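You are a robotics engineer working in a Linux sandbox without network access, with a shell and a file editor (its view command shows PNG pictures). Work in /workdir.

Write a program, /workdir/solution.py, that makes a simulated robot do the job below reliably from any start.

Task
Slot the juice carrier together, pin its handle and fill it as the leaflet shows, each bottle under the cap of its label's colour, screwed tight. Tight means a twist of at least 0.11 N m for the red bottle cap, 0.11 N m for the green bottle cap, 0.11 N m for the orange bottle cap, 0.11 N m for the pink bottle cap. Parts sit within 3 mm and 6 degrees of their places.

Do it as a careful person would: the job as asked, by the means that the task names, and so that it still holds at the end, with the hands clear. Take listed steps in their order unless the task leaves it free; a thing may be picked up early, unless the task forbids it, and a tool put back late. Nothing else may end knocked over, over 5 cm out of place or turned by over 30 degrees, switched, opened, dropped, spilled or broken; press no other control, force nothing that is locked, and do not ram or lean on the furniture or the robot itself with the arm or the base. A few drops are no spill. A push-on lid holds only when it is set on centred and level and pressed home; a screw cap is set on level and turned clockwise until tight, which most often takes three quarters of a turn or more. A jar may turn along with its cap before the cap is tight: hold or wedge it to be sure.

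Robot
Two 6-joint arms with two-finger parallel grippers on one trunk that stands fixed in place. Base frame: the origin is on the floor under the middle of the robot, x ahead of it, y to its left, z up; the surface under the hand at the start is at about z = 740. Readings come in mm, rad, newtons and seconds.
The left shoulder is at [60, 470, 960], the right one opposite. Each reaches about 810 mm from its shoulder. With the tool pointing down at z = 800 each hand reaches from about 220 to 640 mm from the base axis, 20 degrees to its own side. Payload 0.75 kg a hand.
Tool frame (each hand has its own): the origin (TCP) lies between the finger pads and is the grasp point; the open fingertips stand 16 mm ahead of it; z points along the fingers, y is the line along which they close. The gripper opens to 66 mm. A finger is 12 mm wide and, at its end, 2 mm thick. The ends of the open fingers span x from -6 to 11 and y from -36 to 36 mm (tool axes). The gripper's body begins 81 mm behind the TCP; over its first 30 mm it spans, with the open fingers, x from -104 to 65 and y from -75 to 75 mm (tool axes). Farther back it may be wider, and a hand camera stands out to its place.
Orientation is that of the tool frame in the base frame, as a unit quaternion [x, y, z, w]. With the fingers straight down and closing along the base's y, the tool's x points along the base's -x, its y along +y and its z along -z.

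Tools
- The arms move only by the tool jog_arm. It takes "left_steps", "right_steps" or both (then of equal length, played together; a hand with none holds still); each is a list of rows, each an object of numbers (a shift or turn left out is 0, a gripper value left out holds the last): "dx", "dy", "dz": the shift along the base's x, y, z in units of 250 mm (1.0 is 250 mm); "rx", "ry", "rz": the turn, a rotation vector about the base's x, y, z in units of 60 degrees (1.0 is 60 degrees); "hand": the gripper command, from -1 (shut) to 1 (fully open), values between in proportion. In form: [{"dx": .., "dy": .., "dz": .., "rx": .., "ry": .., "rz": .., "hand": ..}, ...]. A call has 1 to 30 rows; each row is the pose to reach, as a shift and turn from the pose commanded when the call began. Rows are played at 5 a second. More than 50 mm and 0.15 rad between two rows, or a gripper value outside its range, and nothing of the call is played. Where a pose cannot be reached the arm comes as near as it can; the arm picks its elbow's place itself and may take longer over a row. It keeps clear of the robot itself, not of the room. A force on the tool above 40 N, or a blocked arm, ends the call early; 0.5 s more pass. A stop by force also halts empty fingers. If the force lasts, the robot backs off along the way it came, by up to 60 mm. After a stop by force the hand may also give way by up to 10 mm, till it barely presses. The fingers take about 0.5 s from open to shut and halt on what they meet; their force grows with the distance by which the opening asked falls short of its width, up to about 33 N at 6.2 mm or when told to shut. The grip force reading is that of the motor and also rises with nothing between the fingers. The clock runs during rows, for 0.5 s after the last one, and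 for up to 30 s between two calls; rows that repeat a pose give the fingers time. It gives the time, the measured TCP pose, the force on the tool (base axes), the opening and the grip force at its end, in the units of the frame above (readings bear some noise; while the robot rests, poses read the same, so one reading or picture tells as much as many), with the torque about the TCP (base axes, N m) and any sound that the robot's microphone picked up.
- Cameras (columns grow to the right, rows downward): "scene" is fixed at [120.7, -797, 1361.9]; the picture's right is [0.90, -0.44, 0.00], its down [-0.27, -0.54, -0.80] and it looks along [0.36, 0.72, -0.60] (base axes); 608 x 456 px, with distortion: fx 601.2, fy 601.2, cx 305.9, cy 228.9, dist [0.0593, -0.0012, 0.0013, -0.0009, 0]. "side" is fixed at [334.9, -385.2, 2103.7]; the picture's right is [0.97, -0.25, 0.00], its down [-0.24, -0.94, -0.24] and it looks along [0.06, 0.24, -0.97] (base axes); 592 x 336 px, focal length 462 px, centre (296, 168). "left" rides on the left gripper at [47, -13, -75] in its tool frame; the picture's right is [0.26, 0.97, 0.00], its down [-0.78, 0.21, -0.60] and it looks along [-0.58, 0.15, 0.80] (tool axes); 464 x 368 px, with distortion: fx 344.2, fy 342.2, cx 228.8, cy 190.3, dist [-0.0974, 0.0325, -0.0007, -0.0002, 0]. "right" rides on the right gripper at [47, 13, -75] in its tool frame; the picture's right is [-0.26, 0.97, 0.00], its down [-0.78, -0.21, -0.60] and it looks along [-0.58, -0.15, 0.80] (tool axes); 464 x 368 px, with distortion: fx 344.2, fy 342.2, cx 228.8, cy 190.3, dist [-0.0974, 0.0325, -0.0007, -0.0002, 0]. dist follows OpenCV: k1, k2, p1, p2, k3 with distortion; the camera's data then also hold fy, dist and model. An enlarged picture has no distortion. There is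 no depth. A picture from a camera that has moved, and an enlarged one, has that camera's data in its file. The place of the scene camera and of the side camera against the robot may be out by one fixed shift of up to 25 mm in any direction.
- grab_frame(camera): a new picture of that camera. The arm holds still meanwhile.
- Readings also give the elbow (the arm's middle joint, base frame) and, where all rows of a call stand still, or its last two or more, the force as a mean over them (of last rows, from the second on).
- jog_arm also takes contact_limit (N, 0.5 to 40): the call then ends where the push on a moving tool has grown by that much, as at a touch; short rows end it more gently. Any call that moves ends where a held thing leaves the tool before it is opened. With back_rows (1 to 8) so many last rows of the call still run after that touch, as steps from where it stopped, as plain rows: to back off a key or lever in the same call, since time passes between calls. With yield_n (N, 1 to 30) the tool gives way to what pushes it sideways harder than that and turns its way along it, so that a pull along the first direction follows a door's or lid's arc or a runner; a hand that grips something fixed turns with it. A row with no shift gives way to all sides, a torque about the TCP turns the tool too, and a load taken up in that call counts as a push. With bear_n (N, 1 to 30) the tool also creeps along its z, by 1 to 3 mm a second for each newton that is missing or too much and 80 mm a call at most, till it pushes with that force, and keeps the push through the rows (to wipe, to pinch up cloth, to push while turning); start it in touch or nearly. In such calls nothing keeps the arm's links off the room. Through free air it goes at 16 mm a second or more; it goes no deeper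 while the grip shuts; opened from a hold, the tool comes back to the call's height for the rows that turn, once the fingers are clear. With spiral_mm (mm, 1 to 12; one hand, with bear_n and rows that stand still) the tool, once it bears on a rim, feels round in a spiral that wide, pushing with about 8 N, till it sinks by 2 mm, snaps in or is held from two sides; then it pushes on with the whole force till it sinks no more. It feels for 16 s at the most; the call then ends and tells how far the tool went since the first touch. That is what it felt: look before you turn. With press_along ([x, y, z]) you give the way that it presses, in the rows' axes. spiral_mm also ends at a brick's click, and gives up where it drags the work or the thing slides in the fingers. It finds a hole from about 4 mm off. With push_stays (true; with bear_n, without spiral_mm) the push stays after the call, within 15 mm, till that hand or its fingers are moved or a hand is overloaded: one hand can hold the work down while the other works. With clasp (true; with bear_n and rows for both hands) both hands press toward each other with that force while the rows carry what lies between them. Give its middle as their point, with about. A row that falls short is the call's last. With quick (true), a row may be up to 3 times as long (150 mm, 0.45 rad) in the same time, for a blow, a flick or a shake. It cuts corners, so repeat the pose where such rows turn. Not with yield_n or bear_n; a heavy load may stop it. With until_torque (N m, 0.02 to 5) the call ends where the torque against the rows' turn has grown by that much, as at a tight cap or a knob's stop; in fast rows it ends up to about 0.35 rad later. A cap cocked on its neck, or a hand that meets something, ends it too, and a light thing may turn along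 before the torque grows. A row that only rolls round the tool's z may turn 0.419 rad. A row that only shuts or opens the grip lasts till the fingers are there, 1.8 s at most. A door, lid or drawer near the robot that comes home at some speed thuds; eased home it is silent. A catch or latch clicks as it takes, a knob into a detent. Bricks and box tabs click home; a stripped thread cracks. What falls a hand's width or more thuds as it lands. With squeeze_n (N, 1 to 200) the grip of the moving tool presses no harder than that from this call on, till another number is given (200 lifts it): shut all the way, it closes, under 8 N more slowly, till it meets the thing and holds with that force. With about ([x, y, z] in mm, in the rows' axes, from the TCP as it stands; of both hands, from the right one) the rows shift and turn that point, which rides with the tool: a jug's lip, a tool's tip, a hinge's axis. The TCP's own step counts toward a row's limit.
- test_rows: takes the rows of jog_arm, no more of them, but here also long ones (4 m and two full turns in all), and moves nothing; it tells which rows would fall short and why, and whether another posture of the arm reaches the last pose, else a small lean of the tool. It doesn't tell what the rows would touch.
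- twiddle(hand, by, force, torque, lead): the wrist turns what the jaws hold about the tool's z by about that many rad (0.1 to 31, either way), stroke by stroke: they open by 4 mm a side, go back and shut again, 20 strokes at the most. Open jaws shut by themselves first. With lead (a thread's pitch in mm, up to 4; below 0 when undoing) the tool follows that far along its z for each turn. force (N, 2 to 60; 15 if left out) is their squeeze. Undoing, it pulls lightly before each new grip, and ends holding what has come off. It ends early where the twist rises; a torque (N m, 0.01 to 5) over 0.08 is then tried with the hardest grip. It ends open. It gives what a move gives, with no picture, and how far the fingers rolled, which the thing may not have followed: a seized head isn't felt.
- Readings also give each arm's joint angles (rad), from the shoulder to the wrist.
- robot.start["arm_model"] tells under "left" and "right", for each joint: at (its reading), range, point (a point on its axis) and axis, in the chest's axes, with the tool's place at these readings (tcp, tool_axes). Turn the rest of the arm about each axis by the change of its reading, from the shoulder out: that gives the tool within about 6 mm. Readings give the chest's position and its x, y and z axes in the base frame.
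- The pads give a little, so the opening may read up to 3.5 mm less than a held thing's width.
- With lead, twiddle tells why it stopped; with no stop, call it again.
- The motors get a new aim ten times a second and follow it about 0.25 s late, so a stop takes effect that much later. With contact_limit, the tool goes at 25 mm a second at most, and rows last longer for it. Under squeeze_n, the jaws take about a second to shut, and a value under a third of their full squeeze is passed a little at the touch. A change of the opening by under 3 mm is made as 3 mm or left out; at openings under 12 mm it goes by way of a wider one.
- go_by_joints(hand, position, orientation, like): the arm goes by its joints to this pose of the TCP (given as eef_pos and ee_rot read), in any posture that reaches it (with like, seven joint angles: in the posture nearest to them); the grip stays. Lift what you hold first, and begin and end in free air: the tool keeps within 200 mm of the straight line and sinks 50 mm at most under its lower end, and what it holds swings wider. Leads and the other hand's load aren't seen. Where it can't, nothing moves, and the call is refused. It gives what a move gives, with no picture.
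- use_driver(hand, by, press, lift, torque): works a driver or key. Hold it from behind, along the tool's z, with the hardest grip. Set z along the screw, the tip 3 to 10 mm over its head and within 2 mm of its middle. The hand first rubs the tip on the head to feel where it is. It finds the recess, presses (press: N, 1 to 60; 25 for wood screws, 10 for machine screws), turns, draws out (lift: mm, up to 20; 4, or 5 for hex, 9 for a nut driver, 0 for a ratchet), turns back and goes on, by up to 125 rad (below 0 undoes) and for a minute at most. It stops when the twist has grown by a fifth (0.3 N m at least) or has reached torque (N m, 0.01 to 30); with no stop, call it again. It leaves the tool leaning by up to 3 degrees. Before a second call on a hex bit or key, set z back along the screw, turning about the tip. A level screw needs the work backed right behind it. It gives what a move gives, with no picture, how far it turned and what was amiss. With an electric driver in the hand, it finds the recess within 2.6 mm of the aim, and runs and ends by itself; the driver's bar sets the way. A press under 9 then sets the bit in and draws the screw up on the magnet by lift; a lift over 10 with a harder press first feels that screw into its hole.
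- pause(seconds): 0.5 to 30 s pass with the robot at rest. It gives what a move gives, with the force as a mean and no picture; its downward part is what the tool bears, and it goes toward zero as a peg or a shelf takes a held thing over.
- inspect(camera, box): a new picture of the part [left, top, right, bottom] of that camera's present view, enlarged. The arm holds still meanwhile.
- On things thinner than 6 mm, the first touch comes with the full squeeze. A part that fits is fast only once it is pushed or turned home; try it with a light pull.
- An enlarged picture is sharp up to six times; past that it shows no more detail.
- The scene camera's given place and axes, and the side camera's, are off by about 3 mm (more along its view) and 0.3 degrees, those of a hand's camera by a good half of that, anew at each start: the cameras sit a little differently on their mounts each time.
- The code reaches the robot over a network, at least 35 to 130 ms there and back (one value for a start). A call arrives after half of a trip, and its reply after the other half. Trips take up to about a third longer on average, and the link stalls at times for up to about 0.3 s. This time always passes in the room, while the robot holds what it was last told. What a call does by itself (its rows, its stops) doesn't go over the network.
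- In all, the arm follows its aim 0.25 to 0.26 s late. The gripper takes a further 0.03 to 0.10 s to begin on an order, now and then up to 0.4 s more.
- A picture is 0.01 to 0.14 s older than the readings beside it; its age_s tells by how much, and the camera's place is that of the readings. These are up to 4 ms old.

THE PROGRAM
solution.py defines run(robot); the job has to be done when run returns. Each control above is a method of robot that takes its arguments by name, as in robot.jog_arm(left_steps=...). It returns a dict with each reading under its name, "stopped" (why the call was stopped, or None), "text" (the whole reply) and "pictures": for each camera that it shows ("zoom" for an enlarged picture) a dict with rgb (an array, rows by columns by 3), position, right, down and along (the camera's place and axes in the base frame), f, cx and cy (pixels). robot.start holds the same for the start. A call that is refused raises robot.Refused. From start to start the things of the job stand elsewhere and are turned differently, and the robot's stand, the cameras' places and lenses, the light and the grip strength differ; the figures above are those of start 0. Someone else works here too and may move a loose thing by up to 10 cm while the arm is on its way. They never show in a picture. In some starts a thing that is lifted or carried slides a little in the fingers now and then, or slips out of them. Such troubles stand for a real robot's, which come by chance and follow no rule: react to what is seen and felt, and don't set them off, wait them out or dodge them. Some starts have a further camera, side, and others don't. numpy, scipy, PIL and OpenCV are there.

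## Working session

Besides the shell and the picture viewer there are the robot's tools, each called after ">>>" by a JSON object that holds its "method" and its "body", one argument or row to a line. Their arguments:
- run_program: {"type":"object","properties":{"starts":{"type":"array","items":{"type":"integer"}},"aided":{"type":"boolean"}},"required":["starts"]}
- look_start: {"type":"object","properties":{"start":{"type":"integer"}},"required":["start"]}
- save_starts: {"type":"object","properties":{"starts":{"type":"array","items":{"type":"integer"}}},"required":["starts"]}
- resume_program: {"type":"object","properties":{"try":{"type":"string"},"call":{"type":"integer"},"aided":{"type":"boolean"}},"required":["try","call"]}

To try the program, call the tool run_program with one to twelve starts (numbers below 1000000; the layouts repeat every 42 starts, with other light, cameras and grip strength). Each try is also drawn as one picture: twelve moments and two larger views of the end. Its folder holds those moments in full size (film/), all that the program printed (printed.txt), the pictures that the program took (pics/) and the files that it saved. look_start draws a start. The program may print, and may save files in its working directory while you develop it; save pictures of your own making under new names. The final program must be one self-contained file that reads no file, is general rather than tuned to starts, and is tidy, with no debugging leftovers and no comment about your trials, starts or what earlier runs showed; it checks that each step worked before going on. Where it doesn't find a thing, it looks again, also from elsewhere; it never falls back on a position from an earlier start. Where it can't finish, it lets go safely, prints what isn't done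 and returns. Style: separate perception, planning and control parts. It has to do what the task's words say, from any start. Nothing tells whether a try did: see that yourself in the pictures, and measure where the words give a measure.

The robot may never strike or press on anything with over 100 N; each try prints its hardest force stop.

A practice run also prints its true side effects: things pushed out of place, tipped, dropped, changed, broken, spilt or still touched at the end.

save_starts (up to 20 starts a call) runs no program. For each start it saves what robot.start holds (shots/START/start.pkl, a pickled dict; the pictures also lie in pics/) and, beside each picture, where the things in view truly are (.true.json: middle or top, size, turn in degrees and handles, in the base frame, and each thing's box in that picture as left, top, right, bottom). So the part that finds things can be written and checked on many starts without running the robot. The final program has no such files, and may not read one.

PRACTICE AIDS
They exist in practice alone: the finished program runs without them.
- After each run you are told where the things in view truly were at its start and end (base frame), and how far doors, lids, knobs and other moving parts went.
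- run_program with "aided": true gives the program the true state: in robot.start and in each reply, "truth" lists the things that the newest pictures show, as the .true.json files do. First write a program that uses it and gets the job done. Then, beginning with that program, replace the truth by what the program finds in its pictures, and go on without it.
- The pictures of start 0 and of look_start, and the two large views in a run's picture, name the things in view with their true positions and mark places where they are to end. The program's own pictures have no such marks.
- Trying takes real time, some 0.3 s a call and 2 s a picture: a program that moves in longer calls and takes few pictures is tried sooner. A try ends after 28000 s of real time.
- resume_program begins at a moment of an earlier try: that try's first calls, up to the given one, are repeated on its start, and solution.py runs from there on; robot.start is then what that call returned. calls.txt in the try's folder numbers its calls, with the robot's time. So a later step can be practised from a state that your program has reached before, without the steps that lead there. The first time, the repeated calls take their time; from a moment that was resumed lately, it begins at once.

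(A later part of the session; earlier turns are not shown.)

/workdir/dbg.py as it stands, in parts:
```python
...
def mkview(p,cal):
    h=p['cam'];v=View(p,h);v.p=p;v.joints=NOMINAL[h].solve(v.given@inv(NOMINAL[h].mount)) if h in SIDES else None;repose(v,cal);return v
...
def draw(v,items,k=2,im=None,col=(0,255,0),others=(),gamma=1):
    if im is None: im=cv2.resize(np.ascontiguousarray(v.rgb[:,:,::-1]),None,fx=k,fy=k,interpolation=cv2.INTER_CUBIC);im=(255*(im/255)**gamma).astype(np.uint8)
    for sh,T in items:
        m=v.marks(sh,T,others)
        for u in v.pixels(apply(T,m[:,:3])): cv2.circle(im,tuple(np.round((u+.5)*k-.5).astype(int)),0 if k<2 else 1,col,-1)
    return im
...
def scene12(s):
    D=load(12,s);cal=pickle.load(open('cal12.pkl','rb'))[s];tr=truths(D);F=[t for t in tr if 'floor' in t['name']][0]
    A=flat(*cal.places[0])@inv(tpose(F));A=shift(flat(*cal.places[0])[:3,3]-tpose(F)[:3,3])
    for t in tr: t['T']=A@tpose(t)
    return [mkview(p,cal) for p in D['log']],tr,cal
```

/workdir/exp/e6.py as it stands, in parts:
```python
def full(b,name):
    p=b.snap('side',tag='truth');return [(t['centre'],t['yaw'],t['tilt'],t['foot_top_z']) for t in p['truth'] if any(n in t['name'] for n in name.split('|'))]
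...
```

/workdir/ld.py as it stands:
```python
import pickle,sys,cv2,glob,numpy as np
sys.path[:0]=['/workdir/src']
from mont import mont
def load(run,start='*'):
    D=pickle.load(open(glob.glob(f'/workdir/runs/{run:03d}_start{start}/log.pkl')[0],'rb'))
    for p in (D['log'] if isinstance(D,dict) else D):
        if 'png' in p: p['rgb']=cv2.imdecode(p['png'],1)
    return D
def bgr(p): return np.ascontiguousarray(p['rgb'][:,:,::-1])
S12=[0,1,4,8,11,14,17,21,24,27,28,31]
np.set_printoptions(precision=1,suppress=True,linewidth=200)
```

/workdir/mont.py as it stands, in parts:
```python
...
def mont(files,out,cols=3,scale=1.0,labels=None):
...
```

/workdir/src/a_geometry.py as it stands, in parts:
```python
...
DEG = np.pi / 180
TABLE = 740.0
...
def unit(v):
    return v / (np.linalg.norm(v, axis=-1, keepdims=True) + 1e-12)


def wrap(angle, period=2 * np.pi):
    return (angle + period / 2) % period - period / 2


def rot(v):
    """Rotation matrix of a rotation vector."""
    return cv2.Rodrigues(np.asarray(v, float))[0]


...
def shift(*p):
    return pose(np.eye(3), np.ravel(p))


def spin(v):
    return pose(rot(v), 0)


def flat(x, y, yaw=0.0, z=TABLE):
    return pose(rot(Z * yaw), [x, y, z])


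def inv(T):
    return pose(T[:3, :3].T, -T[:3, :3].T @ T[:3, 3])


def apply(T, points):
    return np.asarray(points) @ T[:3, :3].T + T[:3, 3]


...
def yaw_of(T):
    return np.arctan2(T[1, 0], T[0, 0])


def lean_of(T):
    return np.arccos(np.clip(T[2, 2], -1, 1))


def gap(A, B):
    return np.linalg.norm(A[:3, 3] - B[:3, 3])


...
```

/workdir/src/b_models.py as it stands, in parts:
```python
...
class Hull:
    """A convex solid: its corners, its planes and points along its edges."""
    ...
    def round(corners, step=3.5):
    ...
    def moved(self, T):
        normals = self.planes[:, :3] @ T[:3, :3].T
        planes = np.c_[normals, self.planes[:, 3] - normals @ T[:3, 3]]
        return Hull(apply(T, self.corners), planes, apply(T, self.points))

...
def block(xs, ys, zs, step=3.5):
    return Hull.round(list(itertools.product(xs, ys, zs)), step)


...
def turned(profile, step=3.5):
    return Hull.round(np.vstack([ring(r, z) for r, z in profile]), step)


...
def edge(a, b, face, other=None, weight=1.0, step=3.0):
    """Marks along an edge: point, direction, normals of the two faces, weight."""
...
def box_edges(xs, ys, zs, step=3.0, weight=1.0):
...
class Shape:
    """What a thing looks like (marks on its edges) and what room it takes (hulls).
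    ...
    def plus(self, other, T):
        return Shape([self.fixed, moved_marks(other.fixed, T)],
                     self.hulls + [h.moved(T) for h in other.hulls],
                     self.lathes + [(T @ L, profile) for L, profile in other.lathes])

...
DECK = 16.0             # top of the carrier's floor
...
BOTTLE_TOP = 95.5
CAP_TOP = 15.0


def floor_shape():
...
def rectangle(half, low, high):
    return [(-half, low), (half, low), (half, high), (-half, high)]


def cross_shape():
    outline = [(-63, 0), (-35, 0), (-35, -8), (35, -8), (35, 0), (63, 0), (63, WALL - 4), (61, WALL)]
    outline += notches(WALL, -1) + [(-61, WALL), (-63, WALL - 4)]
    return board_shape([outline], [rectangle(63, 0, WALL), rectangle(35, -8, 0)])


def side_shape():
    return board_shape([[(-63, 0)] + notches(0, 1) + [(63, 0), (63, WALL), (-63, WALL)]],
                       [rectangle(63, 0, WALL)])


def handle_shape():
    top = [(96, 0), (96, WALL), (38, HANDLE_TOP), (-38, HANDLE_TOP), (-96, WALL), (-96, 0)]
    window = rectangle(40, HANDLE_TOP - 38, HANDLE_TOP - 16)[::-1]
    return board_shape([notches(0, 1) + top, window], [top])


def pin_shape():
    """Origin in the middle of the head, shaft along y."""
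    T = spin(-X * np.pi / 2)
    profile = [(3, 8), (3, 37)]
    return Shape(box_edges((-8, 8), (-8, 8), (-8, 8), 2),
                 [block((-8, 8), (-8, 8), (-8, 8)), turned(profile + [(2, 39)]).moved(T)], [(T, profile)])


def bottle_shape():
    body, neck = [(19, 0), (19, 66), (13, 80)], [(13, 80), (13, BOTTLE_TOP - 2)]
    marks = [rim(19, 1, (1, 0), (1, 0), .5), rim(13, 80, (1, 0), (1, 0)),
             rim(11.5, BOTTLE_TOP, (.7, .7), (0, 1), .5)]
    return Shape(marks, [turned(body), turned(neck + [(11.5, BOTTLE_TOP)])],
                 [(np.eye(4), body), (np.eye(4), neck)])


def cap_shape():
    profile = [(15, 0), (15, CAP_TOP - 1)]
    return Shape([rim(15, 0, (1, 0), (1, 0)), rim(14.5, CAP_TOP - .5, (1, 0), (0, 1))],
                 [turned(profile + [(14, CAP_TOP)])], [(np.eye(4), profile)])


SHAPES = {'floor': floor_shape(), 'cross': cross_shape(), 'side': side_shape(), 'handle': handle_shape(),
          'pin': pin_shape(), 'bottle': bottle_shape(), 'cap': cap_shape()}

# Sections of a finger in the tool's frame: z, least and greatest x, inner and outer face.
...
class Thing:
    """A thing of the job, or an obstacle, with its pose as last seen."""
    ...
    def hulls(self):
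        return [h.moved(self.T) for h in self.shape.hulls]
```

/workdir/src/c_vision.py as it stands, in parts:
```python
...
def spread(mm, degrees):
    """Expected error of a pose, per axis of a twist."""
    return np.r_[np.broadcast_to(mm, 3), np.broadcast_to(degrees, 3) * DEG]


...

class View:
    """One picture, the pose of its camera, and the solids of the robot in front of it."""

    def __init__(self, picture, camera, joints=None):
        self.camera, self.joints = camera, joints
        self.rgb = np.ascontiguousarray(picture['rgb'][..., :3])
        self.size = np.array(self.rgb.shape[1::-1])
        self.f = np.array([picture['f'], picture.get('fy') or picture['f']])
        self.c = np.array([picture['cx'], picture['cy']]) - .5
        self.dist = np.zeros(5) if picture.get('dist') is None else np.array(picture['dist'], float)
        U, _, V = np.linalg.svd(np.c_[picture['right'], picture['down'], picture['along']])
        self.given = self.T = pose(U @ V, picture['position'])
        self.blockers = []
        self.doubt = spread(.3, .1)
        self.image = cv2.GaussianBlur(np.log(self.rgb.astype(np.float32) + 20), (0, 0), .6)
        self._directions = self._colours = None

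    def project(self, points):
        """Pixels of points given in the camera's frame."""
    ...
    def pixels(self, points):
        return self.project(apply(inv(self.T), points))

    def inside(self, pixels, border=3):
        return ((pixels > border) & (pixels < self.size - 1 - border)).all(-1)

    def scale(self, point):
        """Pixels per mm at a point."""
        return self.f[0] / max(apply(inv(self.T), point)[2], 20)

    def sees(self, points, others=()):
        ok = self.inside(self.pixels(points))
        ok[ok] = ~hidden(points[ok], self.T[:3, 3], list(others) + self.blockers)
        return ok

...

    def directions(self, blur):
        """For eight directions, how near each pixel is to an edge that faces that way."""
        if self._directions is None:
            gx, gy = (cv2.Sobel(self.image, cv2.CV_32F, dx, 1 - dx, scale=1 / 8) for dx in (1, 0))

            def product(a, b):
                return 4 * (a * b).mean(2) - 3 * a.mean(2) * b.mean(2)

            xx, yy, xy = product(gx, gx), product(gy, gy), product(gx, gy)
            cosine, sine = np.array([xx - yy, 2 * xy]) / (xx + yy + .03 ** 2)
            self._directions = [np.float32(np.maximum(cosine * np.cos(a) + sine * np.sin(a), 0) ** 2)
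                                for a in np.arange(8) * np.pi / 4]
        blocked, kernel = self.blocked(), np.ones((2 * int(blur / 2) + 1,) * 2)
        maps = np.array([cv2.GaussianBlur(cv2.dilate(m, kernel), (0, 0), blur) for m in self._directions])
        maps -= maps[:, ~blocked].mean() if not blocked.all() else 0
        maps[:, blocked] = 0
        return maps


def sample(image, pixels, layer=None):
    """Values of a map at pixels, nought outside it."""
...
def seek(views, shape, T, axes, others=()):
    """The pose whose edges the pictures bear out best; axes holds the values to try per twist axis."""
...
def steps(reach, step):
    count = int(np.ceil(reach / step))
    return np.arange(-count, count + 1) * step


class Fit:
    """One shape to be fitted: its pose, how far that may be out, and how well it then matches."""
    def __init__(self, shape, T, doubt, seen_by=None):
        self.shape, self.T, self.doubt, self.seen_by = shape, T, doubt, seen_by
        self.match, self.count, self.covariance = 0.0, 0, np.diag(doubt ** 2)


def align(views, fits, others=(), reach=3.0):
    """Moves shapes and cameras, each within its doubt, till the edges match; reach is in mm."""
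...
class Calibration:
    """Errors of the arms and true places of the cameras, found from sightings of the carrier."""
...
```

View /workdir/v/a.png

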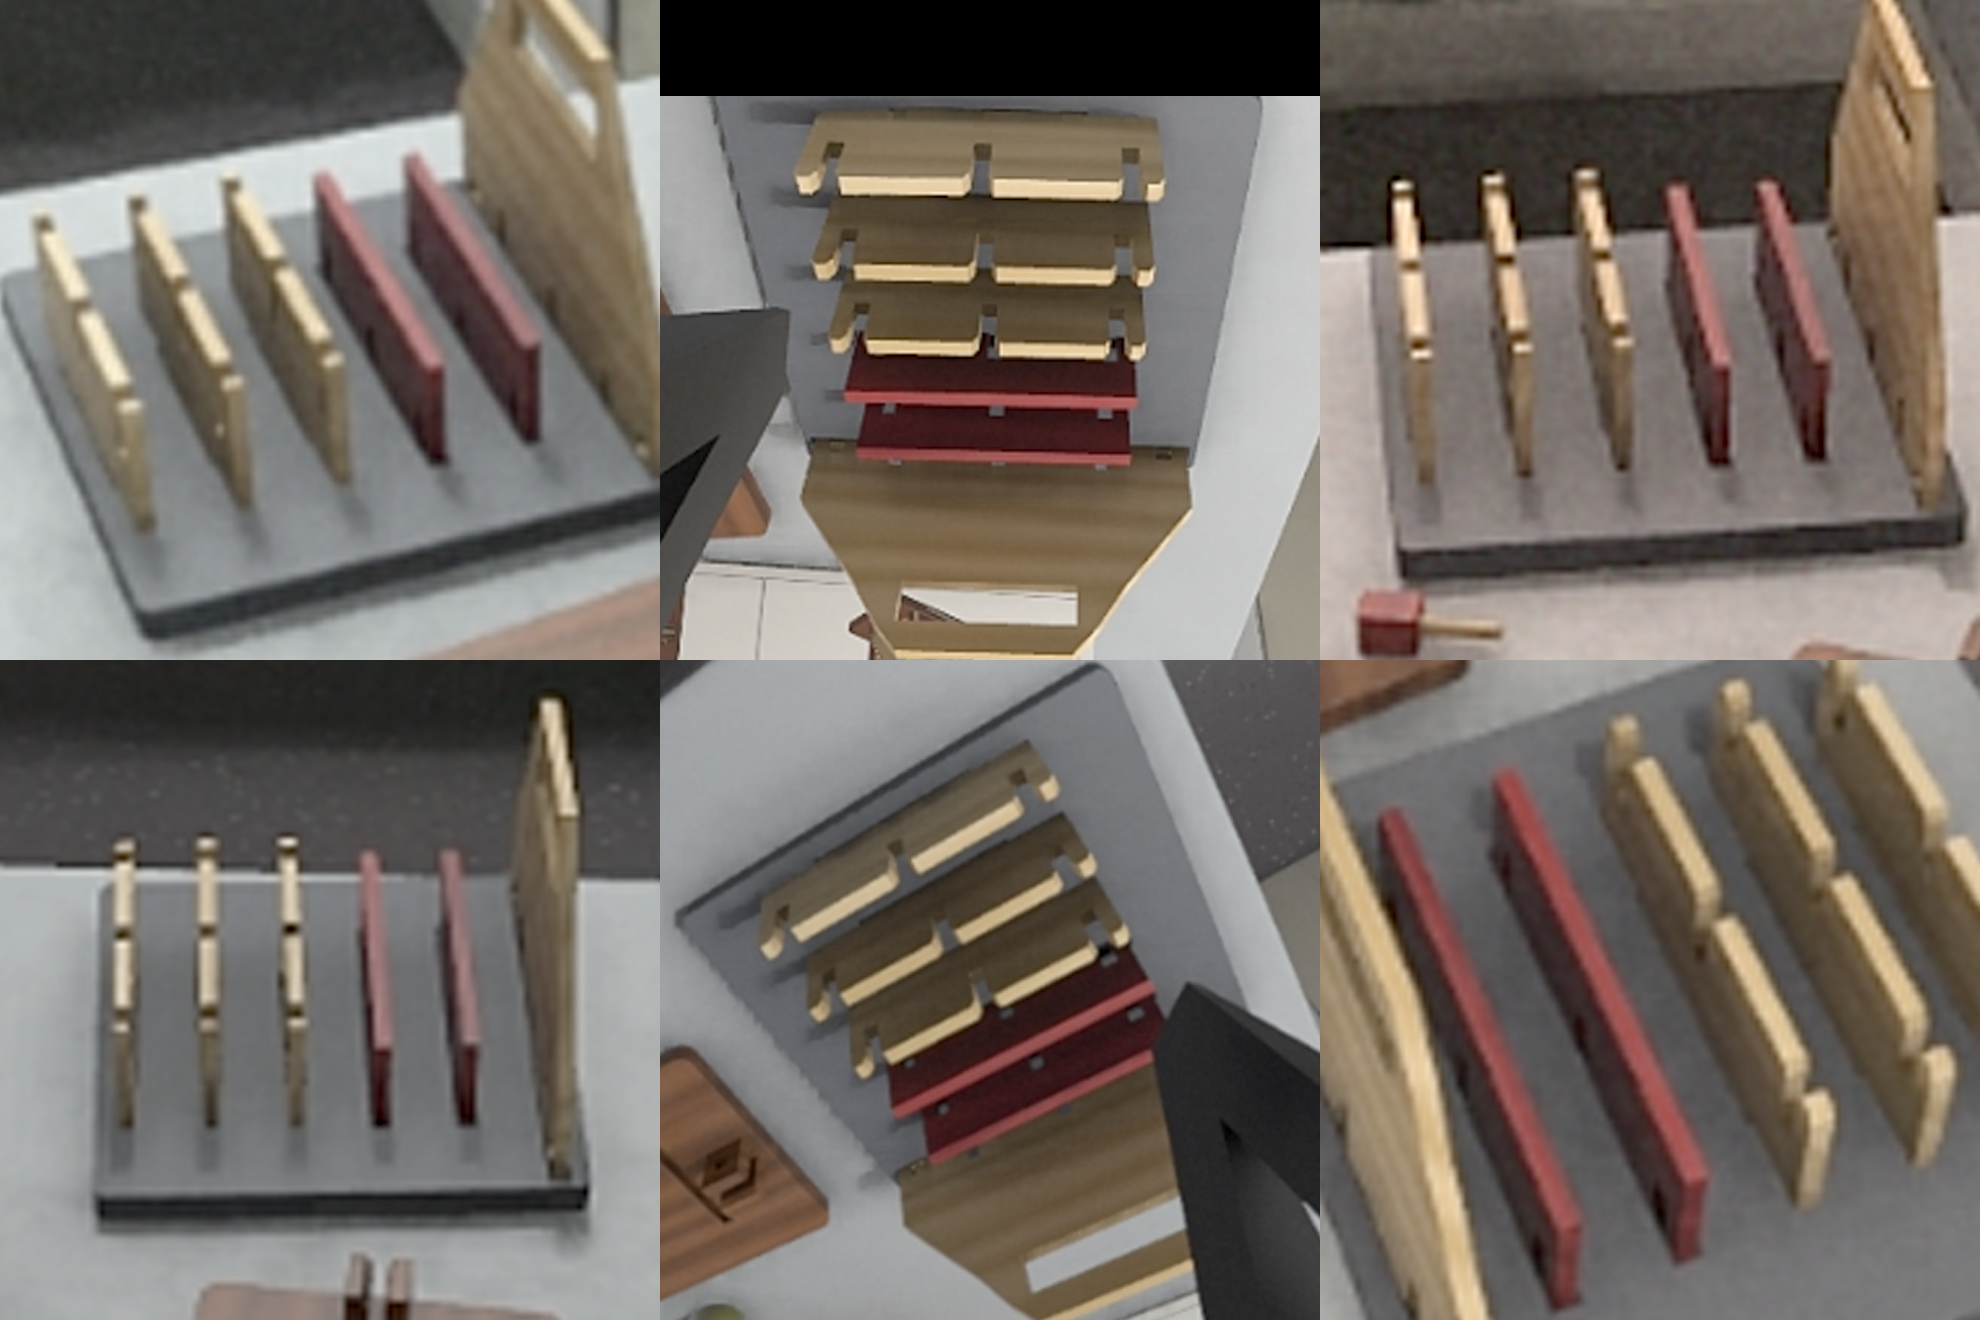

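```bash
cd /workdir && cat > t2.py <<'E'
from dbg import *
from scipy.optimize import least_squares
V,tr,cal=scene12(4)
k=608/520;sc=np.array([(360,38),(480,126),(376,250),(299,146)])*k;sd=np.array([(37,104),(207,-10),(238,88),(124,179)])/.85
def corners(x): T=flat(*x[:3],z=x[6])@spin(Y*x[3]);return apply(T,[[0,x[4],x[5]],[0,-x[4],x[5]],[0,-x[4],0],[0,x[4],0]])
r=least_squares(lambda x:np.r_[(V[0].pixels(corners(x))-sc).ravel(),(V[1].pixels(corners(x))-sd)[[0,2,3]].ravel()],[680,150,0,.5,200,350,740]);print(r.x.round(2).tolist(),r.fun)
Y0=r.x
for s in S12:
    V,tr,cal=scene12(s)
    B=sorted([t for t in tr if 'board' in t['name']],key=lambda t:t['centre'][0])
    for v in V: v.doubt=spread(.5,.15)
    fits=[Fit(SHAPES[t['name'].split()[0]],t['T']@shift(0,0,8.4 if 'cross' in t['name'] else .4),spread([2,2,1],[4,.5,1])) for t in B]
    slab=flat(*np.mean([t['T'][:2,3] for t in B],0),B[0]['yaw']*DEG)
    align(V,fits,[block((-104,104),(-102,102),(0,13)).moved(slab)],3)
    slab=flat(*np.mean([f.T[:2,3] for f in fits],0),np.mean([yaw_of(f.T) for f in fits]))
    print(s,[round(f.match,2) for f in fits],'z',np.array([f.T[2,3]-740 for f in fits]),'lean',np.array([lean_of(f.T)/DEG for f in fits]),'y',np.array([(inv(slab)@f.T)[1,3] for f in fits]))
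    E=[]
    for a,b,n in [((-104,-90),(-104,90),-X),((104,-90),(104,90),X),((-90,-102),(90,-102),-Y),((-90,102),(90,102),Y)]:
        sh=Shape([edge([*a,14],[*b,14],Z,n)],[block((-1,1),(-1,1),(0,1))]);f=Fit(sh,slab,spread([3,3,2],0));align(V,[f],[h.moved(g.T) for g in fits for h in g.shape.hulls],3);E.append((inv(slab)@f.T)[:3,3])
    print('     ',*E)
E
python3 t2.py
```

```text
[675.2, 153.43, -0.02, 0.5, 206.72, 307.48, 733.95] [ 3.1  1.1 -1.9 -1.5 -2.8  3.1 -0.1 -1.3 -0.3  1.2 -2.6 -6.6  1.   1.1]
0 [np.float64(0.92), np.float64(0.91), np.float64(0.92), np.float64(0.93), np.float64(0.94), np.float64(0.91)] z [13.7 13.5 13.7  4.5  4.6  4.8] lean [0.3 0.3 0.2 0.2 0.4 0.2] y [-85.1 -50.8 -16.8  16.9  50.8  85. ]
      [0.4 0.7 0.6] [-1.1  1.4 -1.2] [-0.4  0.3 -0.3] [-0.1 -0.6 -2.6]
1 [np.float64(0.93), np.float64(0.93), np.float64(0.93), np.float64(0.95), np.float64(0.92), np.float64(0.89)] z [14.  13.9 14.   4.8  4.8  4.9] lean [0.2 0.4 0.3 0.3 0.3 0.1] y [-85.1 -50.9 -16.9  17.   51.1  84.9]
      [ 1.6 -0.1 -1.5] [-0.8  1.7 -0.3] [ 0.5  0.9 -1.6] [-0.  -0.8 -3.6]
4 [np.float64(0.96), np.float64(0.94), np.float64(0.94), np.float64(0.96), np.float64(0.94), np.float64(0.92)] z [13.7 13.6 13.7  4.8  4.6  4.7] lean [0.3 0.3 0.2 0.3 0.1 0.3] y [-85.  -51.  -16.9  16.8  51.1  84.9]
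      [ 1.8 -0.1 -0.4] [-1.8 -0.7 -0.4] [ 0.4  2.2 -1.1] [-0.  -0.2 -5.1]
8 [np.float64(0.96), np.float64(0.95), np.float64(0.95), np.float64(0.96), np.float64(0.95), np.float64(0.92)] z [13.2 13.3 13.5  4.6  4.6  4.8] lean [0.2 0.1 0.2 0.3 0.  0.2] y [-85.  -51.  -17.   17.2  51.   84.8]
      [ 1.3  0.6 -0.6] [-1.4 -0.1 -1.1] [0.  0.6 1.3] [-0.1 -2.6 -2.9]
11 [np.float64(0.96), np.float64(0.95), np.float64(0.94), np.float64(0.94), np.float64(0.94), np.float64(0.91)] z [13.4 13.5 13.7  4.9  5.   4.9] lean [0.2 0.1 0.3 0.6 0.3 0.2] y [-85.  -51.1 -16.9  17.2  50.9  84.8]
      [ 2.2 -0.  -0.9] [-1.5  0.6 -0.5] [-0.2  1.9 -2.8] [-0.  -1.9 -2.4]
14 [np.float64(0.93), np.float64(0.93), np.float64(0.94), np.float64(0.94), np.float64(0.95), np.float64(0.88)] z [13.7 13.6 13.8  4.8  4.8  4.8] lean [0.2 0.3 0.4 0.2 0.1 0.1] y [-85.2 -51.  -16.9  17.   51.   85.1]
      [ 2.1  0.1 -0.2] [-0.5 -0.3 -0.5] [-0.1  1.9 -1.7] [ 0.  -1.6 -2.9]
17 [np.float64(0.94), np.float64(0.95), np.float64(0.96), np.float64(0.93), np.float64(0.94), np.float64(0.91)] z [13.4 13.6 13.9  4.8  5.   5. ] lean [0.1 0.3 0.3 0.8 0.1 0.2] y [-85.1 -50.9 -16.9  17.4  50.7  84.8]
      [ 1.2  1.1 -0.4] [-1.5  0.6 -0.9] [0.9 0.  0.1] [-0.1  1.5  0.4]
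21 [np.float64(0.93), np.float64(0.93), np.float64(0.94), np.float64(0.92), np.float64(0.94), np.float64(0.9)] z [13.1 13.4 13.6  4.6  4.5  4.6] lean [0.1 0.5 0.3 0.7 0.1 0.1] y [-85.1 -50.9 -17.   17.3  51.   84.7]
      [ 0.6  0.9 -0.6] [-1.4  0.6 -1.4] [-0.   2.4 -1.2] [-0.1 -1.4 -3.8]
24 [np.float64(0.95), np.float64(0.96), np.float64(0.96), np.float64(0.95), np.float64(0.95), np.float64(0.94)] z [13.4 13.5 13.6  4.7  4.6  4.2] lean [0.1 0.1 0.1 0.2 0.7 0.3] y [-85.  -50.9 -16.9  17.1  50.7  85.1]
      [ 0.5  0.2 -1.3] [-1.7  0.4 -0.5] [-0.4  0.6  0.1] [0.  0.5 0.7]
27 [np.float64(0.95), np.float64(0.96), np.float64(0.96), np.float64(0.96), np.float64(0.93), np.float64(0.94)] z [13.5 13.7 13.8  4.8  4.8  4.7] lean [0.1 0.3 0.2 0.3 0.2 0.2] y [-85.  -50.9 -16.9  16.8  51.2  84.9]
      [ 1.5 -0.1 -0.4] [-1.4 -0.2 -0.8] [-0.3  1.3 -3.6] [ 0.  -3.7 -1.5]
28 [np.float64(0.94), np.float64(0.97), np.float64(0.96), np.float64(0.96), np.float64(0.95), np.float64(0.93)] z [13.6 13.6 13.6  4.6  4.6  4.4] lean [0.4 0.2 0.1 0.3 0.2 0.1] y [-85.3 -51.1 -16.9  17.3  51.   85. ]
      [2.1 0.1 0.1] [-1.6 -0.7 -0.6] [ 0.   2.1 -1.2] [-0.3 -1.7 -4.4]
31 [np.float64(0.9), np.float64(0.94), np.float64(0.92), np.float64(0.93), np.float64(0.91), np.float64(0.88)] z [13.3 13.5 13.6  4.8  4.7  4.9] lean [0.3 0.2 0.2 0.3 0.6 0.2] y [-85.3 -51.2 -16.8  17.1  51.5  84.7]
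      [ 1.  -0.2 -1.2] [-1.7  0.1 -1.6] [-0.   0.7  0.6] [ 0.1 -3.9 -1.9]
```

```bash
cd /workdir && cat > t3.py <<'E'
from dbg import *
def hsv(v):
    rgb=cv2.GaussianBlur(v.rgb.astype(np.float32),(0,0),.8);hi,lo=rgb.max(2),rgb.min(2)
    ok=(hi-lo<.25*hi)&(hi>.6*np.percentile(hi,80))&(hi<250);w=np.median(rgb[ok],0)
    h=cv2.cvtColor(np.float32(rgb/w),cv2.COLOR_RGB2HSV);return np.dstack([wrap(h[...,0]-60,360)+60,h[...,1]*h[...,2]/(h[...,2]+.1),h[...,2]])
from collections import defaultdict
S=defaultdict(list);rng=np.random.default_rng(0)
for s in S12:
    V,tr,cal=scene12(s)
    th=[]
    for t in tr:
        n=t['name'];k=[w for w in('floor','cross','side','handle','pin','cap','bottle') if w in n][0];T=t['T']@shift(0,0,8.4 if k=='cross' else 0)
        if k=='pin': T=T@shift(0,-15.5,8)
        th.append((n,k,T))
    H=[h.moved(T) for n,k,T in th for h in SHAPES[k].hulls]
    for v in V:
        I=hsv(v);eye=v.T[:3,3]
        for n,k,T in th:
            e=apply(inv(T),eye);d=unit(e*[1,1,0]);sg=np.sign(e[1])
            P={'floor':{'':[(26,50,16.1),(-26,-50,16.1),(26,0,16.1),(-80,45,16.1),(80,-45,16.1)]},'cross':{'top':[(26,0,50.1),(-26,0,50.1)],'face':[(26,3.1*sg,40),(-26,3.1*sg,40)]},'side':{'top':[(26,0,50.1),(-26,0,50.1)],'face':[(26,3.1*sg,42),(-26,3.1*sg,42)]},'handle':{'':[(20,3.1*sg,80),(-20,3.1*sg,80)]},
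               'pin':{'':[(0,0,8.1)]},'cap':{'top':[(0,0,15.1),(6,0,15.1),(-6,0,15.1)],'face':[d*15.1+Z*8]},'bottle':{'low':[d*19.1+Z*8],'lab':[rot(Z*a)@d*19.1+Z*z for z in(20,30,40,50) for a in(-.5,0,.5)],'hi':[d*19.1+Z*63],'cone':[d*16.1+Z*73],'neck':[d*13.1+Z*88]}}[k]
            for part,p in P.items():
                p=apply(T,np.array(p,float));p=p[v.sees(p,H)]
                if len(p) and v.scale(p[0])>.45: u=np.rint(v.pixels(p)).astype(int);S[n+' '+part]+=list(I[u[:,1],u[:,0]])
for k in sorted(S):
    a=np.array(S[k]);q=np.percentile(a,[4,25,50,75,96],axis=0);print(f'{k:34s}{len(a):5d} h',q[:,0].round().astype(int),'s',(q[:,1]*100).astype(int),'v',(q[:,2]*100).astype(int))
E
python3 t3.py
```

```text
apple juice bottle cone             167 h [53 55 56 57 58] s [47 54 58 60 63] v [ 57  81  95 104 122]
apple juice bottle hi               169 h [ 69  78  84  89 100] s [44 50 53 54 56] v [45 60 72 83 98]
apple juice bottle lab             2132 h [ 27  43  64 106 113] s [ 7 11 28 43 49] v [ 42  59  72  92 127]
apple juice bottle low              182 h [52 56 57 59 63] s [10 28 37 43 48] v [33 43 47 55 74]
apple juice bottle neck             163 h [  9  42  56  72 134] s [ 0  2  3  4 10] v [ 56  82  99 110 128]
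carrier floor                      1356 h [16 20 21 22 23] s [23 37 44 47 52] v [56 63 67 73 86]
cross board face                    577 h [30 33 34 35 37] s [22 32 36 41 46] v [31 37 46 57 84]
cross board top                     592 h [34 35 36 37 38] s [22 27 32 36 42] v [ 90 120 130 139 153]
green bottle cap face               118 h [109 113 115 116 120] s [33 39 43 46 48] v [27 39 48 57 66]
green bottle cap top                374 h [109 113 114 115 117] s [22 40 47 50 52] v [ 82  89  96 102 115]
handle board                        277 h [29 31 32 34 35] s [31 38 42 45 47] v [45 54 60 67 90]
locking pin                         228 h [-3 -1  0  0  3] s [23 37 49 53 56] v [52 71 77 83 95]
orange bottle cap face              145 h [22 24 25 26 26] s [57 67 71 74 77] v [ 45  62  76  88 100]
orange bottle cap top               442 h [23 25 26 27 28] s [52 69 76 79 83] v [109 129 137 143 154]
orange juice bottle cone            148 h [26 29 30 31 32] s [65 72 77 80 84] v [ 83 107 124 137 155]
orange juice bottle hi              141 h [26 27 28 29 29] s [66 74 79 81 83] v [ 76  92 108 122 140]
orange juice bottle lab            1686 h [23 26 27 32 40] s [ 7 13 43 66 76] v [ 65  80  93 107 131]
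orange juice bottle low             143 h [20 23 26 27 29] s [21 39 51 62 66] v [45 56 61 70 81]
orange juice bottle neck            149 h [ 28  45  56  69 185] s [0 1 2 4 9] v [ 68  83 101 113 131]
pomegranate juice bottle cone       119 h [-7 -4 -3 -1  3] s [28 37 44 47 53] v [31 43 48 56 65]
pomegranate juice bottle hi         122 h [-3 -2 -2 -1  0] s [44 56 61 64 67] v [45 57 69 80 94]
pomegranate juice bottle lab       1443 h [-5 -1  3 28 39] s [ 8 12 24 48 66] v [ 36  56  83 104 134]
pomegranate juice bottle low        118 h [-62  -7  -4   0  23] s [ 1  9 21 27 31] v [22 27 31 35 66]
pomegranate juice bottle neck       125 h [ 10  46  61  82 163] s [0 1 2 3 7] v [ 61  84  98 113 127]
raspberry juice bottle cone         156 h [-15 -14 -13 -12 -11] s [53 61 65 67 69] v [ 62  88 105 119 136]
raspberry juice bottle hi           155 h [-19 -17 -16 -15 -13] s [44 47 49 53 57] v [ 63  82 101 116 136]
raspberry juice bottle lab         1906 h [-20 -15 -11  27  39] s [ 7 11 28 41 55] v [ 55  74  88 109 135]
raspberry juice bottle low          158 h [-14 -12 -11 -10  -6] s [11 34 41 49 55] v [39 46 53 61 75]
raspberry juice bottle neck         155 h [  6  36  49  66 163] s [0 1 2 4 5] v [ 60  78  99 110 131]
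red bottle cap face                 118 h [-3 -2 -1 -1  0] s [49 57 61 63 66] v [40 51 61 72 79]
red bottle cap top                  367 h [-3 -2 -1 -1  1] s [29 58 65 68 71] v [ 88 104 109 118 133]
side board face                     520 h [-6 -2  0  3  8] s [23 33 41 48 54] v [16 21 25 35 71]
side board top                      531 h [-3 -1  0  2  7] s [27 34 43 51 56] v [ 58  73  84  92 103]
```

```bash
cd /workdir && python3 - <<'E'
s=open('src/b_models.py').read()
s=s.replace('''SHAPES = {'floor': floor_shape(), 'cross': cross_shape(), 'side': side_shape(), 'handle': handle_shape(),
          'pin': pin_shape(), 'bottle': bottle_shape(), 'cap': cap_shape()}
''','''def rack_shape():
    return Shape(box_edges((-102.5, 102.5), (-101.5, 101.5), (0, RACK_TOP), 6, .3),
                 [block((-103, 103), (-102, 102), (0, RACK_TOP), 8)])


def leaflet_shape():
    """A sheet that leans back on its stand; origin under the middle of its lower edge."""
    corners = apply(spin(Y * 30 * DEG), [[0, -210, 0], [0, 210, 0], [0, 210, 297], [0, -210, 297]]) + 2 * Z
    face = rot(Y * 30 * DEG) @ -X
    marks = [edge(a, b, face, -face, step=8) for a, b in zip(corners, np.roll(corners, 1, 0))]
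    return Shape(marks, [Hull.round(np.vstack([corners, corners[2:] * [1, 1, 0]]), 20)])


SHAPES = {'floor': floor_shape(), 'cross': cross_shape(), 'side': side_shape(), 'handle': handle_shape(),
          'pin': pin_shape(), 'bottle': bottle_shape(), 'cap': cap_shape(), 'rack': rack_shape(),
          'leaflet': leaflet_shape(), 'stranger': Shape([], [turned([(26, 0), (26, 105)], 8)])}

# Where the boards stand in the rack.
RACK_PLACES = [(kind, shift(0, 34 * k - 85, RACK_TOP if kind == 'cross' else 4.7))
               for k, kind in enumerate(['cross'] * 3 + ['side'] * 2 + ['handle'])]
''')
s=s.replace("CAP_TOP = 15.0\n","CAP_TOP = 15.0\nRACK_TOP = 13.5\n")
open('src/b_models.py','w').write(s)
s=open('src/c_vision.py').read()
s=s.replace('''class View:
    """One''','''# Colours after white balance: range of hue (degrees), of saturation, and of value against the table's.
COLOURS = {'red': ((-7, 9), (.2, 1), (.1, 9)), 'pink': ((-40, -8), (.2, 1), (.3, 9)),
           'orange': ((20, 34), (.56, 1), (.4, 9)), 'green': ((50, 135), (.2, 1), (.2, 9)),
           'brown': ((13, 26), (.2, .6), (.15, 1.1)), 'wood': ((27, 42), (.18, .54), (.2, 9)),
           'plain': ((-999, 999), (-1, .16), (.55, 9)), 'vivid': ((-999, 999), (.3, 1), (.25, 9))}


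class View:
    """One''')
s=s.replace('''        self._directions = self._colours = None
''','''        self._directions, self._hsv, self._colours = None, None, {}
''')
s=s.replace('''    def directions(self, blur):''','''    def colour(self, name):
        """How well each pixel has a colour, from 0 to 1."""
        if self._hsv is None:
            rgb = cv2.GaussianBlur(self.rgb.astype(np.float32), (0, 0), .8)
            if self.white is None:
                high, low = rgb.max(2), rgb.min(2)
                grey = (high - low < .25 * high) & (high > .6 * np.percentile(high, 80))
                self.white = np.median(rgb[grey], 0) if grey.any() else np.full(3, 128)
            hue, saturation, value = cv2.split(cv2.cvtColor(np.float32(rgb / self.white), cv2.COLOR_RGB2HSV))
            self._hsv = wrap(hue - 90, 360) + 90, saturation * value / (value + .1), value
        if name not in self._colours:
            self._colours[name] = np.min([(np.minimum(channel - low, high - channel) / soft + .5).clip(0, 1)
                                          for channel, (low, high), soft
                                          in zip(self._hsv, COLOURS[name], (4, .08, .15))], 0)
        return self._colours[name]

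    def directions(self, blur):''')
s=s.replace("def __init__(self, picture, camera, joints=None):\n        self.camera, self.joints = camera, joints","def __init__(self, picture, camera, joints=None, white=None):\n        self.camera, self.joints, self.white = camera, joints, white")
s=s.replace('''        ok = self.inside(self.pixels(points))
        ok[ok]''','''        local = apply(inv(self.T), points)
        ok = self.inside(self.project(local)) & (local[:, 2] > 5)
        ok[ok]''')
open('src/c_vision.py','w').write(s)
E
cat > src/d_find.py <<'E'
from c_vision import *
# ======================================================================== perception: finding things

WORK_AREA = ((170, 820), (-600, 420))


def grid(xs, ys, step, yaws=(0,)):
    """Places (x, y, yaw) all over a rectangle."""
    axes = [np.arange(low, high + .01, step) for low, high in (xs, ys)]
    return np.stack(np.meshgrid(*axes, yaws, indexing='ij'), -1).reshape(-1, 3)


def around(T, reach):
    return [(centre - reach, centre + reach) for centre in T[:2, 3]]


def mirrored(*points):
    return [(x * s, y * t, z) for x, y, z in points for s in (1, -1) for t in (1, -1)]


def both_sides(*points):
    return [(x, y * s, z) for x, y, z in points for s in (1, -1)]


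def template(kind, colour=None):
    """Patches of (colour, weight, points) that tell a thing; round things face the camera with their x."""
    return {
        'floor': [('brown', 1, [(26, 0, DECK)] + mirrored((88, 54, DECK), (26, 54, DECK), (66, 25, DECK))),
                  ('brown', -1, mirrored((118, 30, DECK), (70, 86, DECK), (20, 86, DECK)))],
        'rack': [('red', .6, [(0, 34, 45)] + [(x, y, 52) for x in (-50, 0, 50) for y in (17, 51)]),
                 ('wood', .2, [(x, y, 60) for x in (-26, 26) for y in (-85, -51, -17)]),
                 ('wood', .2, [(x, 85, z) for x, z in ((-50, 80), (50, 80), (0, 90), (0, 135))]),
                 ('red', -.5, [(x, y, 50) for x in (-85, 85) for y in (17, 51)])],
        'bottle': [(colour, 1, [(16, 0, 72), (19, 0, 63), (19, 0, 10)] + both_sides((10, 11, 72), (13, 13, 62))),
                   (colour, -.5, both_sides((0, 28, 30), (0, 28, 65)) + [(32, 0, 0)]),
                   ('vivid', -.7, [(0, 0, BOTTLE_TOP), (13, 0, 89)])],
        'cap': [(colour, 1, [(0, 0, CAP_TOP)] + mirrored((8, 8, CAP_TOP)) + [(15, 0, 6)]),
                (colour, -1.3, both_sides((0, 23, 8), (18, 18, 0), (-17, 17, CAP_TOP)) + [(-24, 0, CAP_TOP)])],
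        'pin': [('red', 1, [(0, 0, 8)] + mirrored((3, 3, 10))),
                ('red', -1.3, both_sides((0, 16, 8), (13, 13, 0), (-13, 13, 16)) + [(-18, 0, 16)])],
        'stranger': [('vivid', 1, [(0, 0, z) for z in (50, 10, 30, 70, 85)]),
                     ('vivid', -.3, both_sides((0, 32, 30), (0, 34, 70)))],
        'edge': [('plain', 1, [(10, y, 0) for y in np.arange(-200, 201, 40)]),
                 ('plain', -1, [(-10, y, 0) for y in np.arange(-200, 201, 40)])],
        'label': [('plain', 1, [(x, -68.3, z) for x in np.arange(-36, 37, 6) for z in (5, 10)])],
    }[kind]


def patch_points(places, points, eye=None):
    """Points of a patch at each of many places; given an eye, the patch faces it."""
    x, y, yaw = places.T[:, :, None]
    if eye is not None:
        yaw = np.arctan2(eye[1] - y, eye[0] - x)
    u, v, z = np.array(points, float).T
    return np.stack(np.broadcast_arrays(x + u * np.cos(yaw) - v * np.sin(yaw),
                                        y + u * np.sin(yaw) + v * np.cos(yaw), TABLE + z), -1)


def votes(views, places, patches, others=(), facing=False, sceptic=.7):
    """How well the colours at each place bear a template out, over the views that show the place."""
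    def colours(view, rows, colour, points):
        points = patch_points(places[rows], points, view.T[:3, 3] if facing else None)
        return sample(view.colour(colour), view.pixels(points)).mean(1)

    everywhere, (colour, _, points) = np.arange(len(places)), patches[0]
    hints = sum(colours(view, everywhere, colour, points[:1]) for view in views)
    rows = np.flatnonzero(hints > min(1.2, .2 * len(views)))
    total, count = np.zeros(len(places)), np.full(len(places), sceptic)
    for view in views:
        first = patch_points(places[rows], points[:1], view.T[:3, 3] if facing else None)[:, 0]
        seen = rows[view.sees(first, others)]
        total[seen] += sum(weight * colours(view, seen, name, patch) for name, weight, patch in patches)
        count[seen] += 1
    return total / count


def peaks(places, scores, least, apart, most):
    """The best places that lie apart from each other, with their scores."""
    found, scores = [], scores.copy()
    while len(found) < most and len(scores) and scores.max() > least:
        best = scores.argmax()
        found.append((places[best], scores[best]))
        scores[np.linalg.norm(places[:, :2] - places[best, :2], axis=1) < apart] = -1
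    return found


def solids(things, but=()):
    return [hull for thing in things if thing not in but for hull in thing.hulls()]


def refine(views, thing, others, reach=4.0):
    """Fits a thing that stands on the table to the edges near it; returns how well it matches."""
    turns = 0 if thing.kind in ('bottle', 'cap') else reach * 1.5
    fit = Fit(thing.shape, thing.T, spread([reach, reach, .5], [0, 0, turns]))
    align(views, [fit], others, reach)
    thing.T = fit.T
    return fit.match


def nearest_views(views, point, others, count=8):
    """The views that show a point, the sharpest first."""
    return sorted((v for v in views if v.sees(point[None], others)[0]), key=lambda v: -v.scale(point))[:count]


def find_floor(views, area=WORK_AREA, yaws=np.arange(12) * 15 * DEG):
    """Rough pose of the floor by its colour, up to half a turn, or None."""
    places = grid(*area, 10, yaws)
    found = peaks(places, votes(views, places, template('floor'), sceptic=.2), .25, 100, 1)
    return flat(*found[0][0]) if found else None


def label_side(views, T, others):
    """Positive where the floor's label is on its -y face, negative where it is on the other."""
    evidence = 0
    for way, face in ((1, T), (-1, T @ spin(Z * np.pi))):
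        points = apply(face, template('label')[0][2])
        for view in views:
            height = -face[:3, 1] @ unit(view.T[:3, 3] - points[0]) * view.scale(points[0]) * DECK
            seen = view.sees(points, others)
            if height > 3 and seen.mean() > .5:
                evidence += way * min(height, 8) * (sample(view.colour('vivid'), view.pixels(points[seen])) * 0 + sample(view.colour('plain'), view.pixels(points[seen]))).mean()
                print('%s h%.0f %d plain %.2f brown %.2f viv %.2f'%(view.camera,height,way,*[sample(view.colour(c), view.pixels(points[seen])).mean() for c in ('plain','brown','vivid')]))
    return evidence


def find_rack(views, others):
    """The rack and its boards in their order, or None."""
    places = grid(*WORK_AREA, 12, np.arange(24) * 15 * DEG)
    found = peaks(places, votes(views, places, template('rack'), others), .25, 100, 1)
    if not found:
        return None
    loaded = SHAPES['rack']
    for kind, place in RACK_PLACES:
        loaded = loaded.plus(SHAPES[kind], place)
    T = flat(*found[0][0])
    views = nearest_views(views, T[:3, 3] + 60 * Z, others)
    T = seek(views, loaded, T, [steps(20, 4), steps(20, 4), 0, 0, 0, steps(.2, .04)], others)
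    rack = Thing('rack', T, shape=loaded)
    if refine(views, rack, others) < .6:
        return None
    return [Thing('rack', rack.T)] + [Thing(kind, rack.T @ place) for kind, place in RACK_PLACES]


def find_leaflet(views, others):
    shape = SHAPES['leaflet']
    T = seek(views, shape, flat(720, 60), [steps(130, 10), steps(200, 10), 0, 0, 0, steps(.15, .05)], others)
    leaflet = Thing('leaflet', seek(views, shape, T, [steps(12, 3), steps(12, 3), 0, 0, 0, steps(.04, .02)], others))
    return leaflet, refine(views, leaflet, others)


def find_table(views, things):
    """The x of the table's front edge and the y of its left edge."""
    corners = np.vstack([apply(thing.T, thing.shape.corners) for thing in things])
    (front, _, _), (_, left, _), (x, y, _) = corners.min(0), corners.max(0), np.median(corners, 0)
    edges = []
    for axis, places in enumerate([grid((front - 200, front), (y, y), 4),
                                   grid((x, x), (left, left + 200), 4, [-np.pi / 2])]):
        total, count = 0, 1.0
        for view in views:
            (_, _, inner), (_, _, outer) = template('edge')
            inner, outer = patch_points(places, inner), patch_points(places, outer)
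            seen = np.all([view.sees(p.reshape(-1, 3), solids(things)).reshape(p.shape[:2]) for p in (inner, outer)], 0)
            step = sample(view.colour('plain'), view.pixels(inner)) - sample(view.colour('plain'), view.pixels(outer))
            total, count = total + (seen * step).sum(1), count + seen.sum(1)
        score = np.convolve(total / count, np.ones(5) / 5, 'same')
        edges.append(places[score.argmax(), axis] if score.max() > .3 else (front, left)[axis])
        print(score.max())
    return edges


def find_loose(views, kind, colour, others, area=WORK_AREA, most=1):
    """Bottles, caps or pins that stand on the table within an area, the surest first."""
    places = grid(*area, 4)
    scores = votes(views, places, template(kind, colour), others, facing=True)
    found = []
    for place, score in peaks(places, scores, .2, 25, most + 2):
        thing = Thing(kind, flat(*place, TABLE + 8 * (kind == 'pin')), colour)
        near = nearest_views(views, thing.T[:3, 3] + thing.shape.corners[:, 2].max() * .7 * Z, others, 6)
        if kind == 'pin':
            places = np.c_[np.tile(place[:2], (72, 1)), np.arange(72) * 5 * DEG]
            shaft = votes(near, places, [('wood', 1, [(0, y, 8) for y in (24, 16, 20, 28, 32, 35)])], others)
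            thing.T = thing.T @ spin(Z * places[shaft.argmax(), 2])
            thing.T = seek(near, thing.shape, thing.T, [steps(3, 1.5), steps(3, 1.5), 0, 0, 0, steps(.3, .05)], others)
            places = grid(*area, 4)
        match = refine(near, thing, others)
        found.append((score, match, thing))
    return found


def find_strangers(views, things):
    """Other upright things, which only have to be kept clear of."""
    places = grid(*WORK_AREA, 8)
    scores = votes(views, places, template('stranger'), solids(things), facing=True, sceptic=1.2)
    return peaks(places, scores, .35, 45, 8)
E
cat > t4.py <<'E'
from dbg import *
from d_find import *
import time
ims=[]
for s in (map(int,sys.argv[1:]) if sys.argv[1:] else S12):
    V,tr,cal=scene12(s);t0=time.time();F=flat(*cal.places[0])
    U=[mkview(v.p,Calibration()) for v in V if v.p['tag']!='calib'];T=find_floor(U)
    print('==',s,'floor',(inv(F)@T)[:2,3],wrap(yaw_of(T)-yaw_of(F),np.pi)/DEG,'%.1fs'%(time.time()-t0))
    things=[Thing('floor',F)];R=find_rack(V,solids(things));things+=R;b=[t for t in tr if 'handle' in t['name']][0];print('rack',(inv(b['T'])@R[-1].T)[:3,3],'%.1fs'%(time.time()-t0))
    L,m=find_leaflet([v for v in V if v.p['tag']!='calib'],solids(things));print('leaflet',L.T[:3,3],yaw_of(L.T)/DEG,m,'%.1fs'%(time.time()-t0));things.append(L)
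    if len(sys.argv)>1: print('label',label_side(V,F,solids(things)))
    for kind,cols in (('bottle',['green','orange','pink','red']),('cap',['green','orange','pink','red']),('pin',[None])):
        for c in cols:
            f=find_loose(V,kind,c,solids(things),most=2 if kind=='pin' else 1)
            def e(t):
                k=min([o for o in tr if kind in o['name'].split()[-1]],key=lambda o:gap(o['T'],t.T));d=inv(k['T']@shift(0,-15.5*(kind=='pin'),0))@t.T
                return k['name'][:4]+' %.1f'%np.linalg.norm(d[:2,3])+(' %.0f'%(yaw_of(d)/DEG) if kind=='pin' else '')
            print('  ',kind,c,' | '.join('%.2f %.2f %s'%(a,b,e(t)) for a,b,t in f))
            things+=[t for _,_,t in sorted(f,key=lambda f:-f[0]*f[1])[:2 if kind=='pin' else 1]]
    print('table',find_table(V,[t for t in things if t.kind!='leaflet']),'str',[(p[:2].tolist(),round(float(v),2)) for p,v in find_strangers(V,things)],'%.1fs'%(time.time()-t0))
    ims.append(draw(V[0],[(t.shape,t.T) for t in things],1.5))
mont(ims[:4],'v/a.png',2,1)
E
python3 t4.py 4 21
```

```text
== 4 floor [ 14.6 -17. ] 6.660518001633488 0.5s
rack [ 0.9  0.5 -0.1] 3.3s
leaflet [672.2 153.  741. ] -1.644949818420366 0.894484412470024 4.6s
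left h4 1 plain 0.77 brown 0.06 viv 0.00
left h9 1 plain 0.28 brown 0.34 viv 0.12
left h12 1 plain 0.13 brown 0.42 viv 0.20
left h6 1 plain 0.47 brown 0.29 viv 0.07
scene h5 -1 plain 0.00 brown 0.87 viv 0.36
right h4 -1 plain 0.00 brown 0.54 viv 0.30
right h4 -1 plain 0.00 brown 0.46 viv 0.31
right h6 -1 plain 0.00 brown 0.65 viv 0.28
right h6 -1 plain 0.00 brown 0.84 viv 0.34
right h13 -1 plain 0.13 brown 0.32 viv 0.14
right h11 -1 plain 0.58 brown 0.32 viv 0.17
right h11 -1 plain 0.00 brown 0.75 viv 0.36
label 3.663353575215604
   bottle green 0.76 0.95 appl 0.4 | 0.45 0.63 oran 299.6 | 0.34 0.66 oran 270.1
   bottle orange 0.72 0.82 oran 0.7
   bottle pink 0.96 0.88 rasp 0.7 | 0.25 0.40 rasp 28.6 | 0.22 0.28 appl 112.5
   bottle red 0.80 0.87 pome 0.5 | 0.48 0.54 pome 197.1 | 0.39 0.35 pome 222.9
   cap green 0.84 0.97 gree 1.8 | 0.53 0.84 red  365.9 | 0.51 0.77 red  147.8
   cap orange 0.76 0.97 oran 1.1
   cap pink 0.76 0.90 gree 146.8 | 0.26 0.55 oran 53.7
   cap red 0.81 0.98 red  1.9 | 0.59 0.74 red  70.2 | 0.46 0.46 gree 129.2
   pin None 0.83 0.89 lock 2.8 2 | 0.82 0.89 lock 0.5 -0 | 0.40 0.59 lock 268.8 12 | 0.33 0.69 lock 436.1 8
0.755683381007268
0.6239644278426704
table [np.float64(256.0223462755732), np.float64(471.9601530060976)] str [([538.0, -288.0], 0.82), ([530.0, -368.0], 0.81), ([426.0, -368.0], 0.76), ([418.0, -288.0], 0.75), ([690.0, 16.0], 0.65), ([698.0, 248.0], 0.64), ([690.0, 72.0], 0.63), ([418.0, -88.0], 0.56)] 10.9s
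== 21 floor [ -1.5 -21.9] 3.4053177326391153 0.6s
rack [ 0.3  0.1 -0.6] 3.3s
leaflet [661.1 -45.2 740.8] -4.34306843930881 0.8849945235487404 4.5s
left h7 1 plain 0.43 brown 0.10 viv 0.01
left h4 1 plain 0.66 brown 0.05 viv 0.00
left h13 1 plain 0.29 brown 0.30 viv 0.09
left h10 1 plain 0.23 brown 0.20 viv 0.08
left h13 1 plain 0.17 brown 0.24 viv 0.08
right h3 1 plain 0.44 brown 0.08 viv 0.00
right h4 1 plain 0.40 brown 0.23 viv 0.00
right h6 1 plain 0.24 brown 0.14 viv 0.00
right h4 1 plain 0.24 brown 0.03 viv 0.00
right h4 1 plain 0.75 brown 0.04 viv 0.00
right h10 1 plain 0.17 brown 0.21 viv 0.03
right h11 1 plain 0.06 brown 0.18 viv 0.05
label 21.018980521238493
   bottle green 0.94 0.86 appl 0.4 | 0.60 0.71 pome 339.8 | 0.33 0.58 pome 309.5
   bottle orange 0.86 0.83 oran 1.0
   bottle pink 0.89 0.83 rasp 0.5
   bottle red 0.78 0.88 pome 0.7 | 0.62 0.56 pome 259.6 | 0.49 0.53 pome 240.3
   cap green 0.81 0.83 gree 1.0 | 0.50 0.60 oran 150.4 | 0.40 0.61 oran 180.8
   cap orange 0.86 0.95 oran 1.6
   cap pink 0.94 0.97 oran 210.6 | 0.21 0.54 oran 254.9
   cap red 0.90 0.95 red  1.2 | 0.65 0.71 oran 78.0 | 0.55 0.51 oran 139.5
   pin None 0.96 0.89 lock 3.1 0 | 0.96 0.84 lock 1.4 1 | 0.42 0.60 lock 217.2 -134 | 0.36 0.45 lock 276.5 174
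0.738457346038339
0.3370721112347226
table [np.float64(205.92649660926364), np.float64(270.75181433131866)] str [([466.0, -488.0], 0.85), ([378.0, -488.0], 0.82), ([370.0, -544.0], 0.78), ([482.0, -552.0], 0.75), ([674.0, -168.0], 0.64), ([490.0, -600.0], 0.6), ([386.0, -592.0], 0.6), ([682.0, -112.0], 0.58)] 10.7s
```

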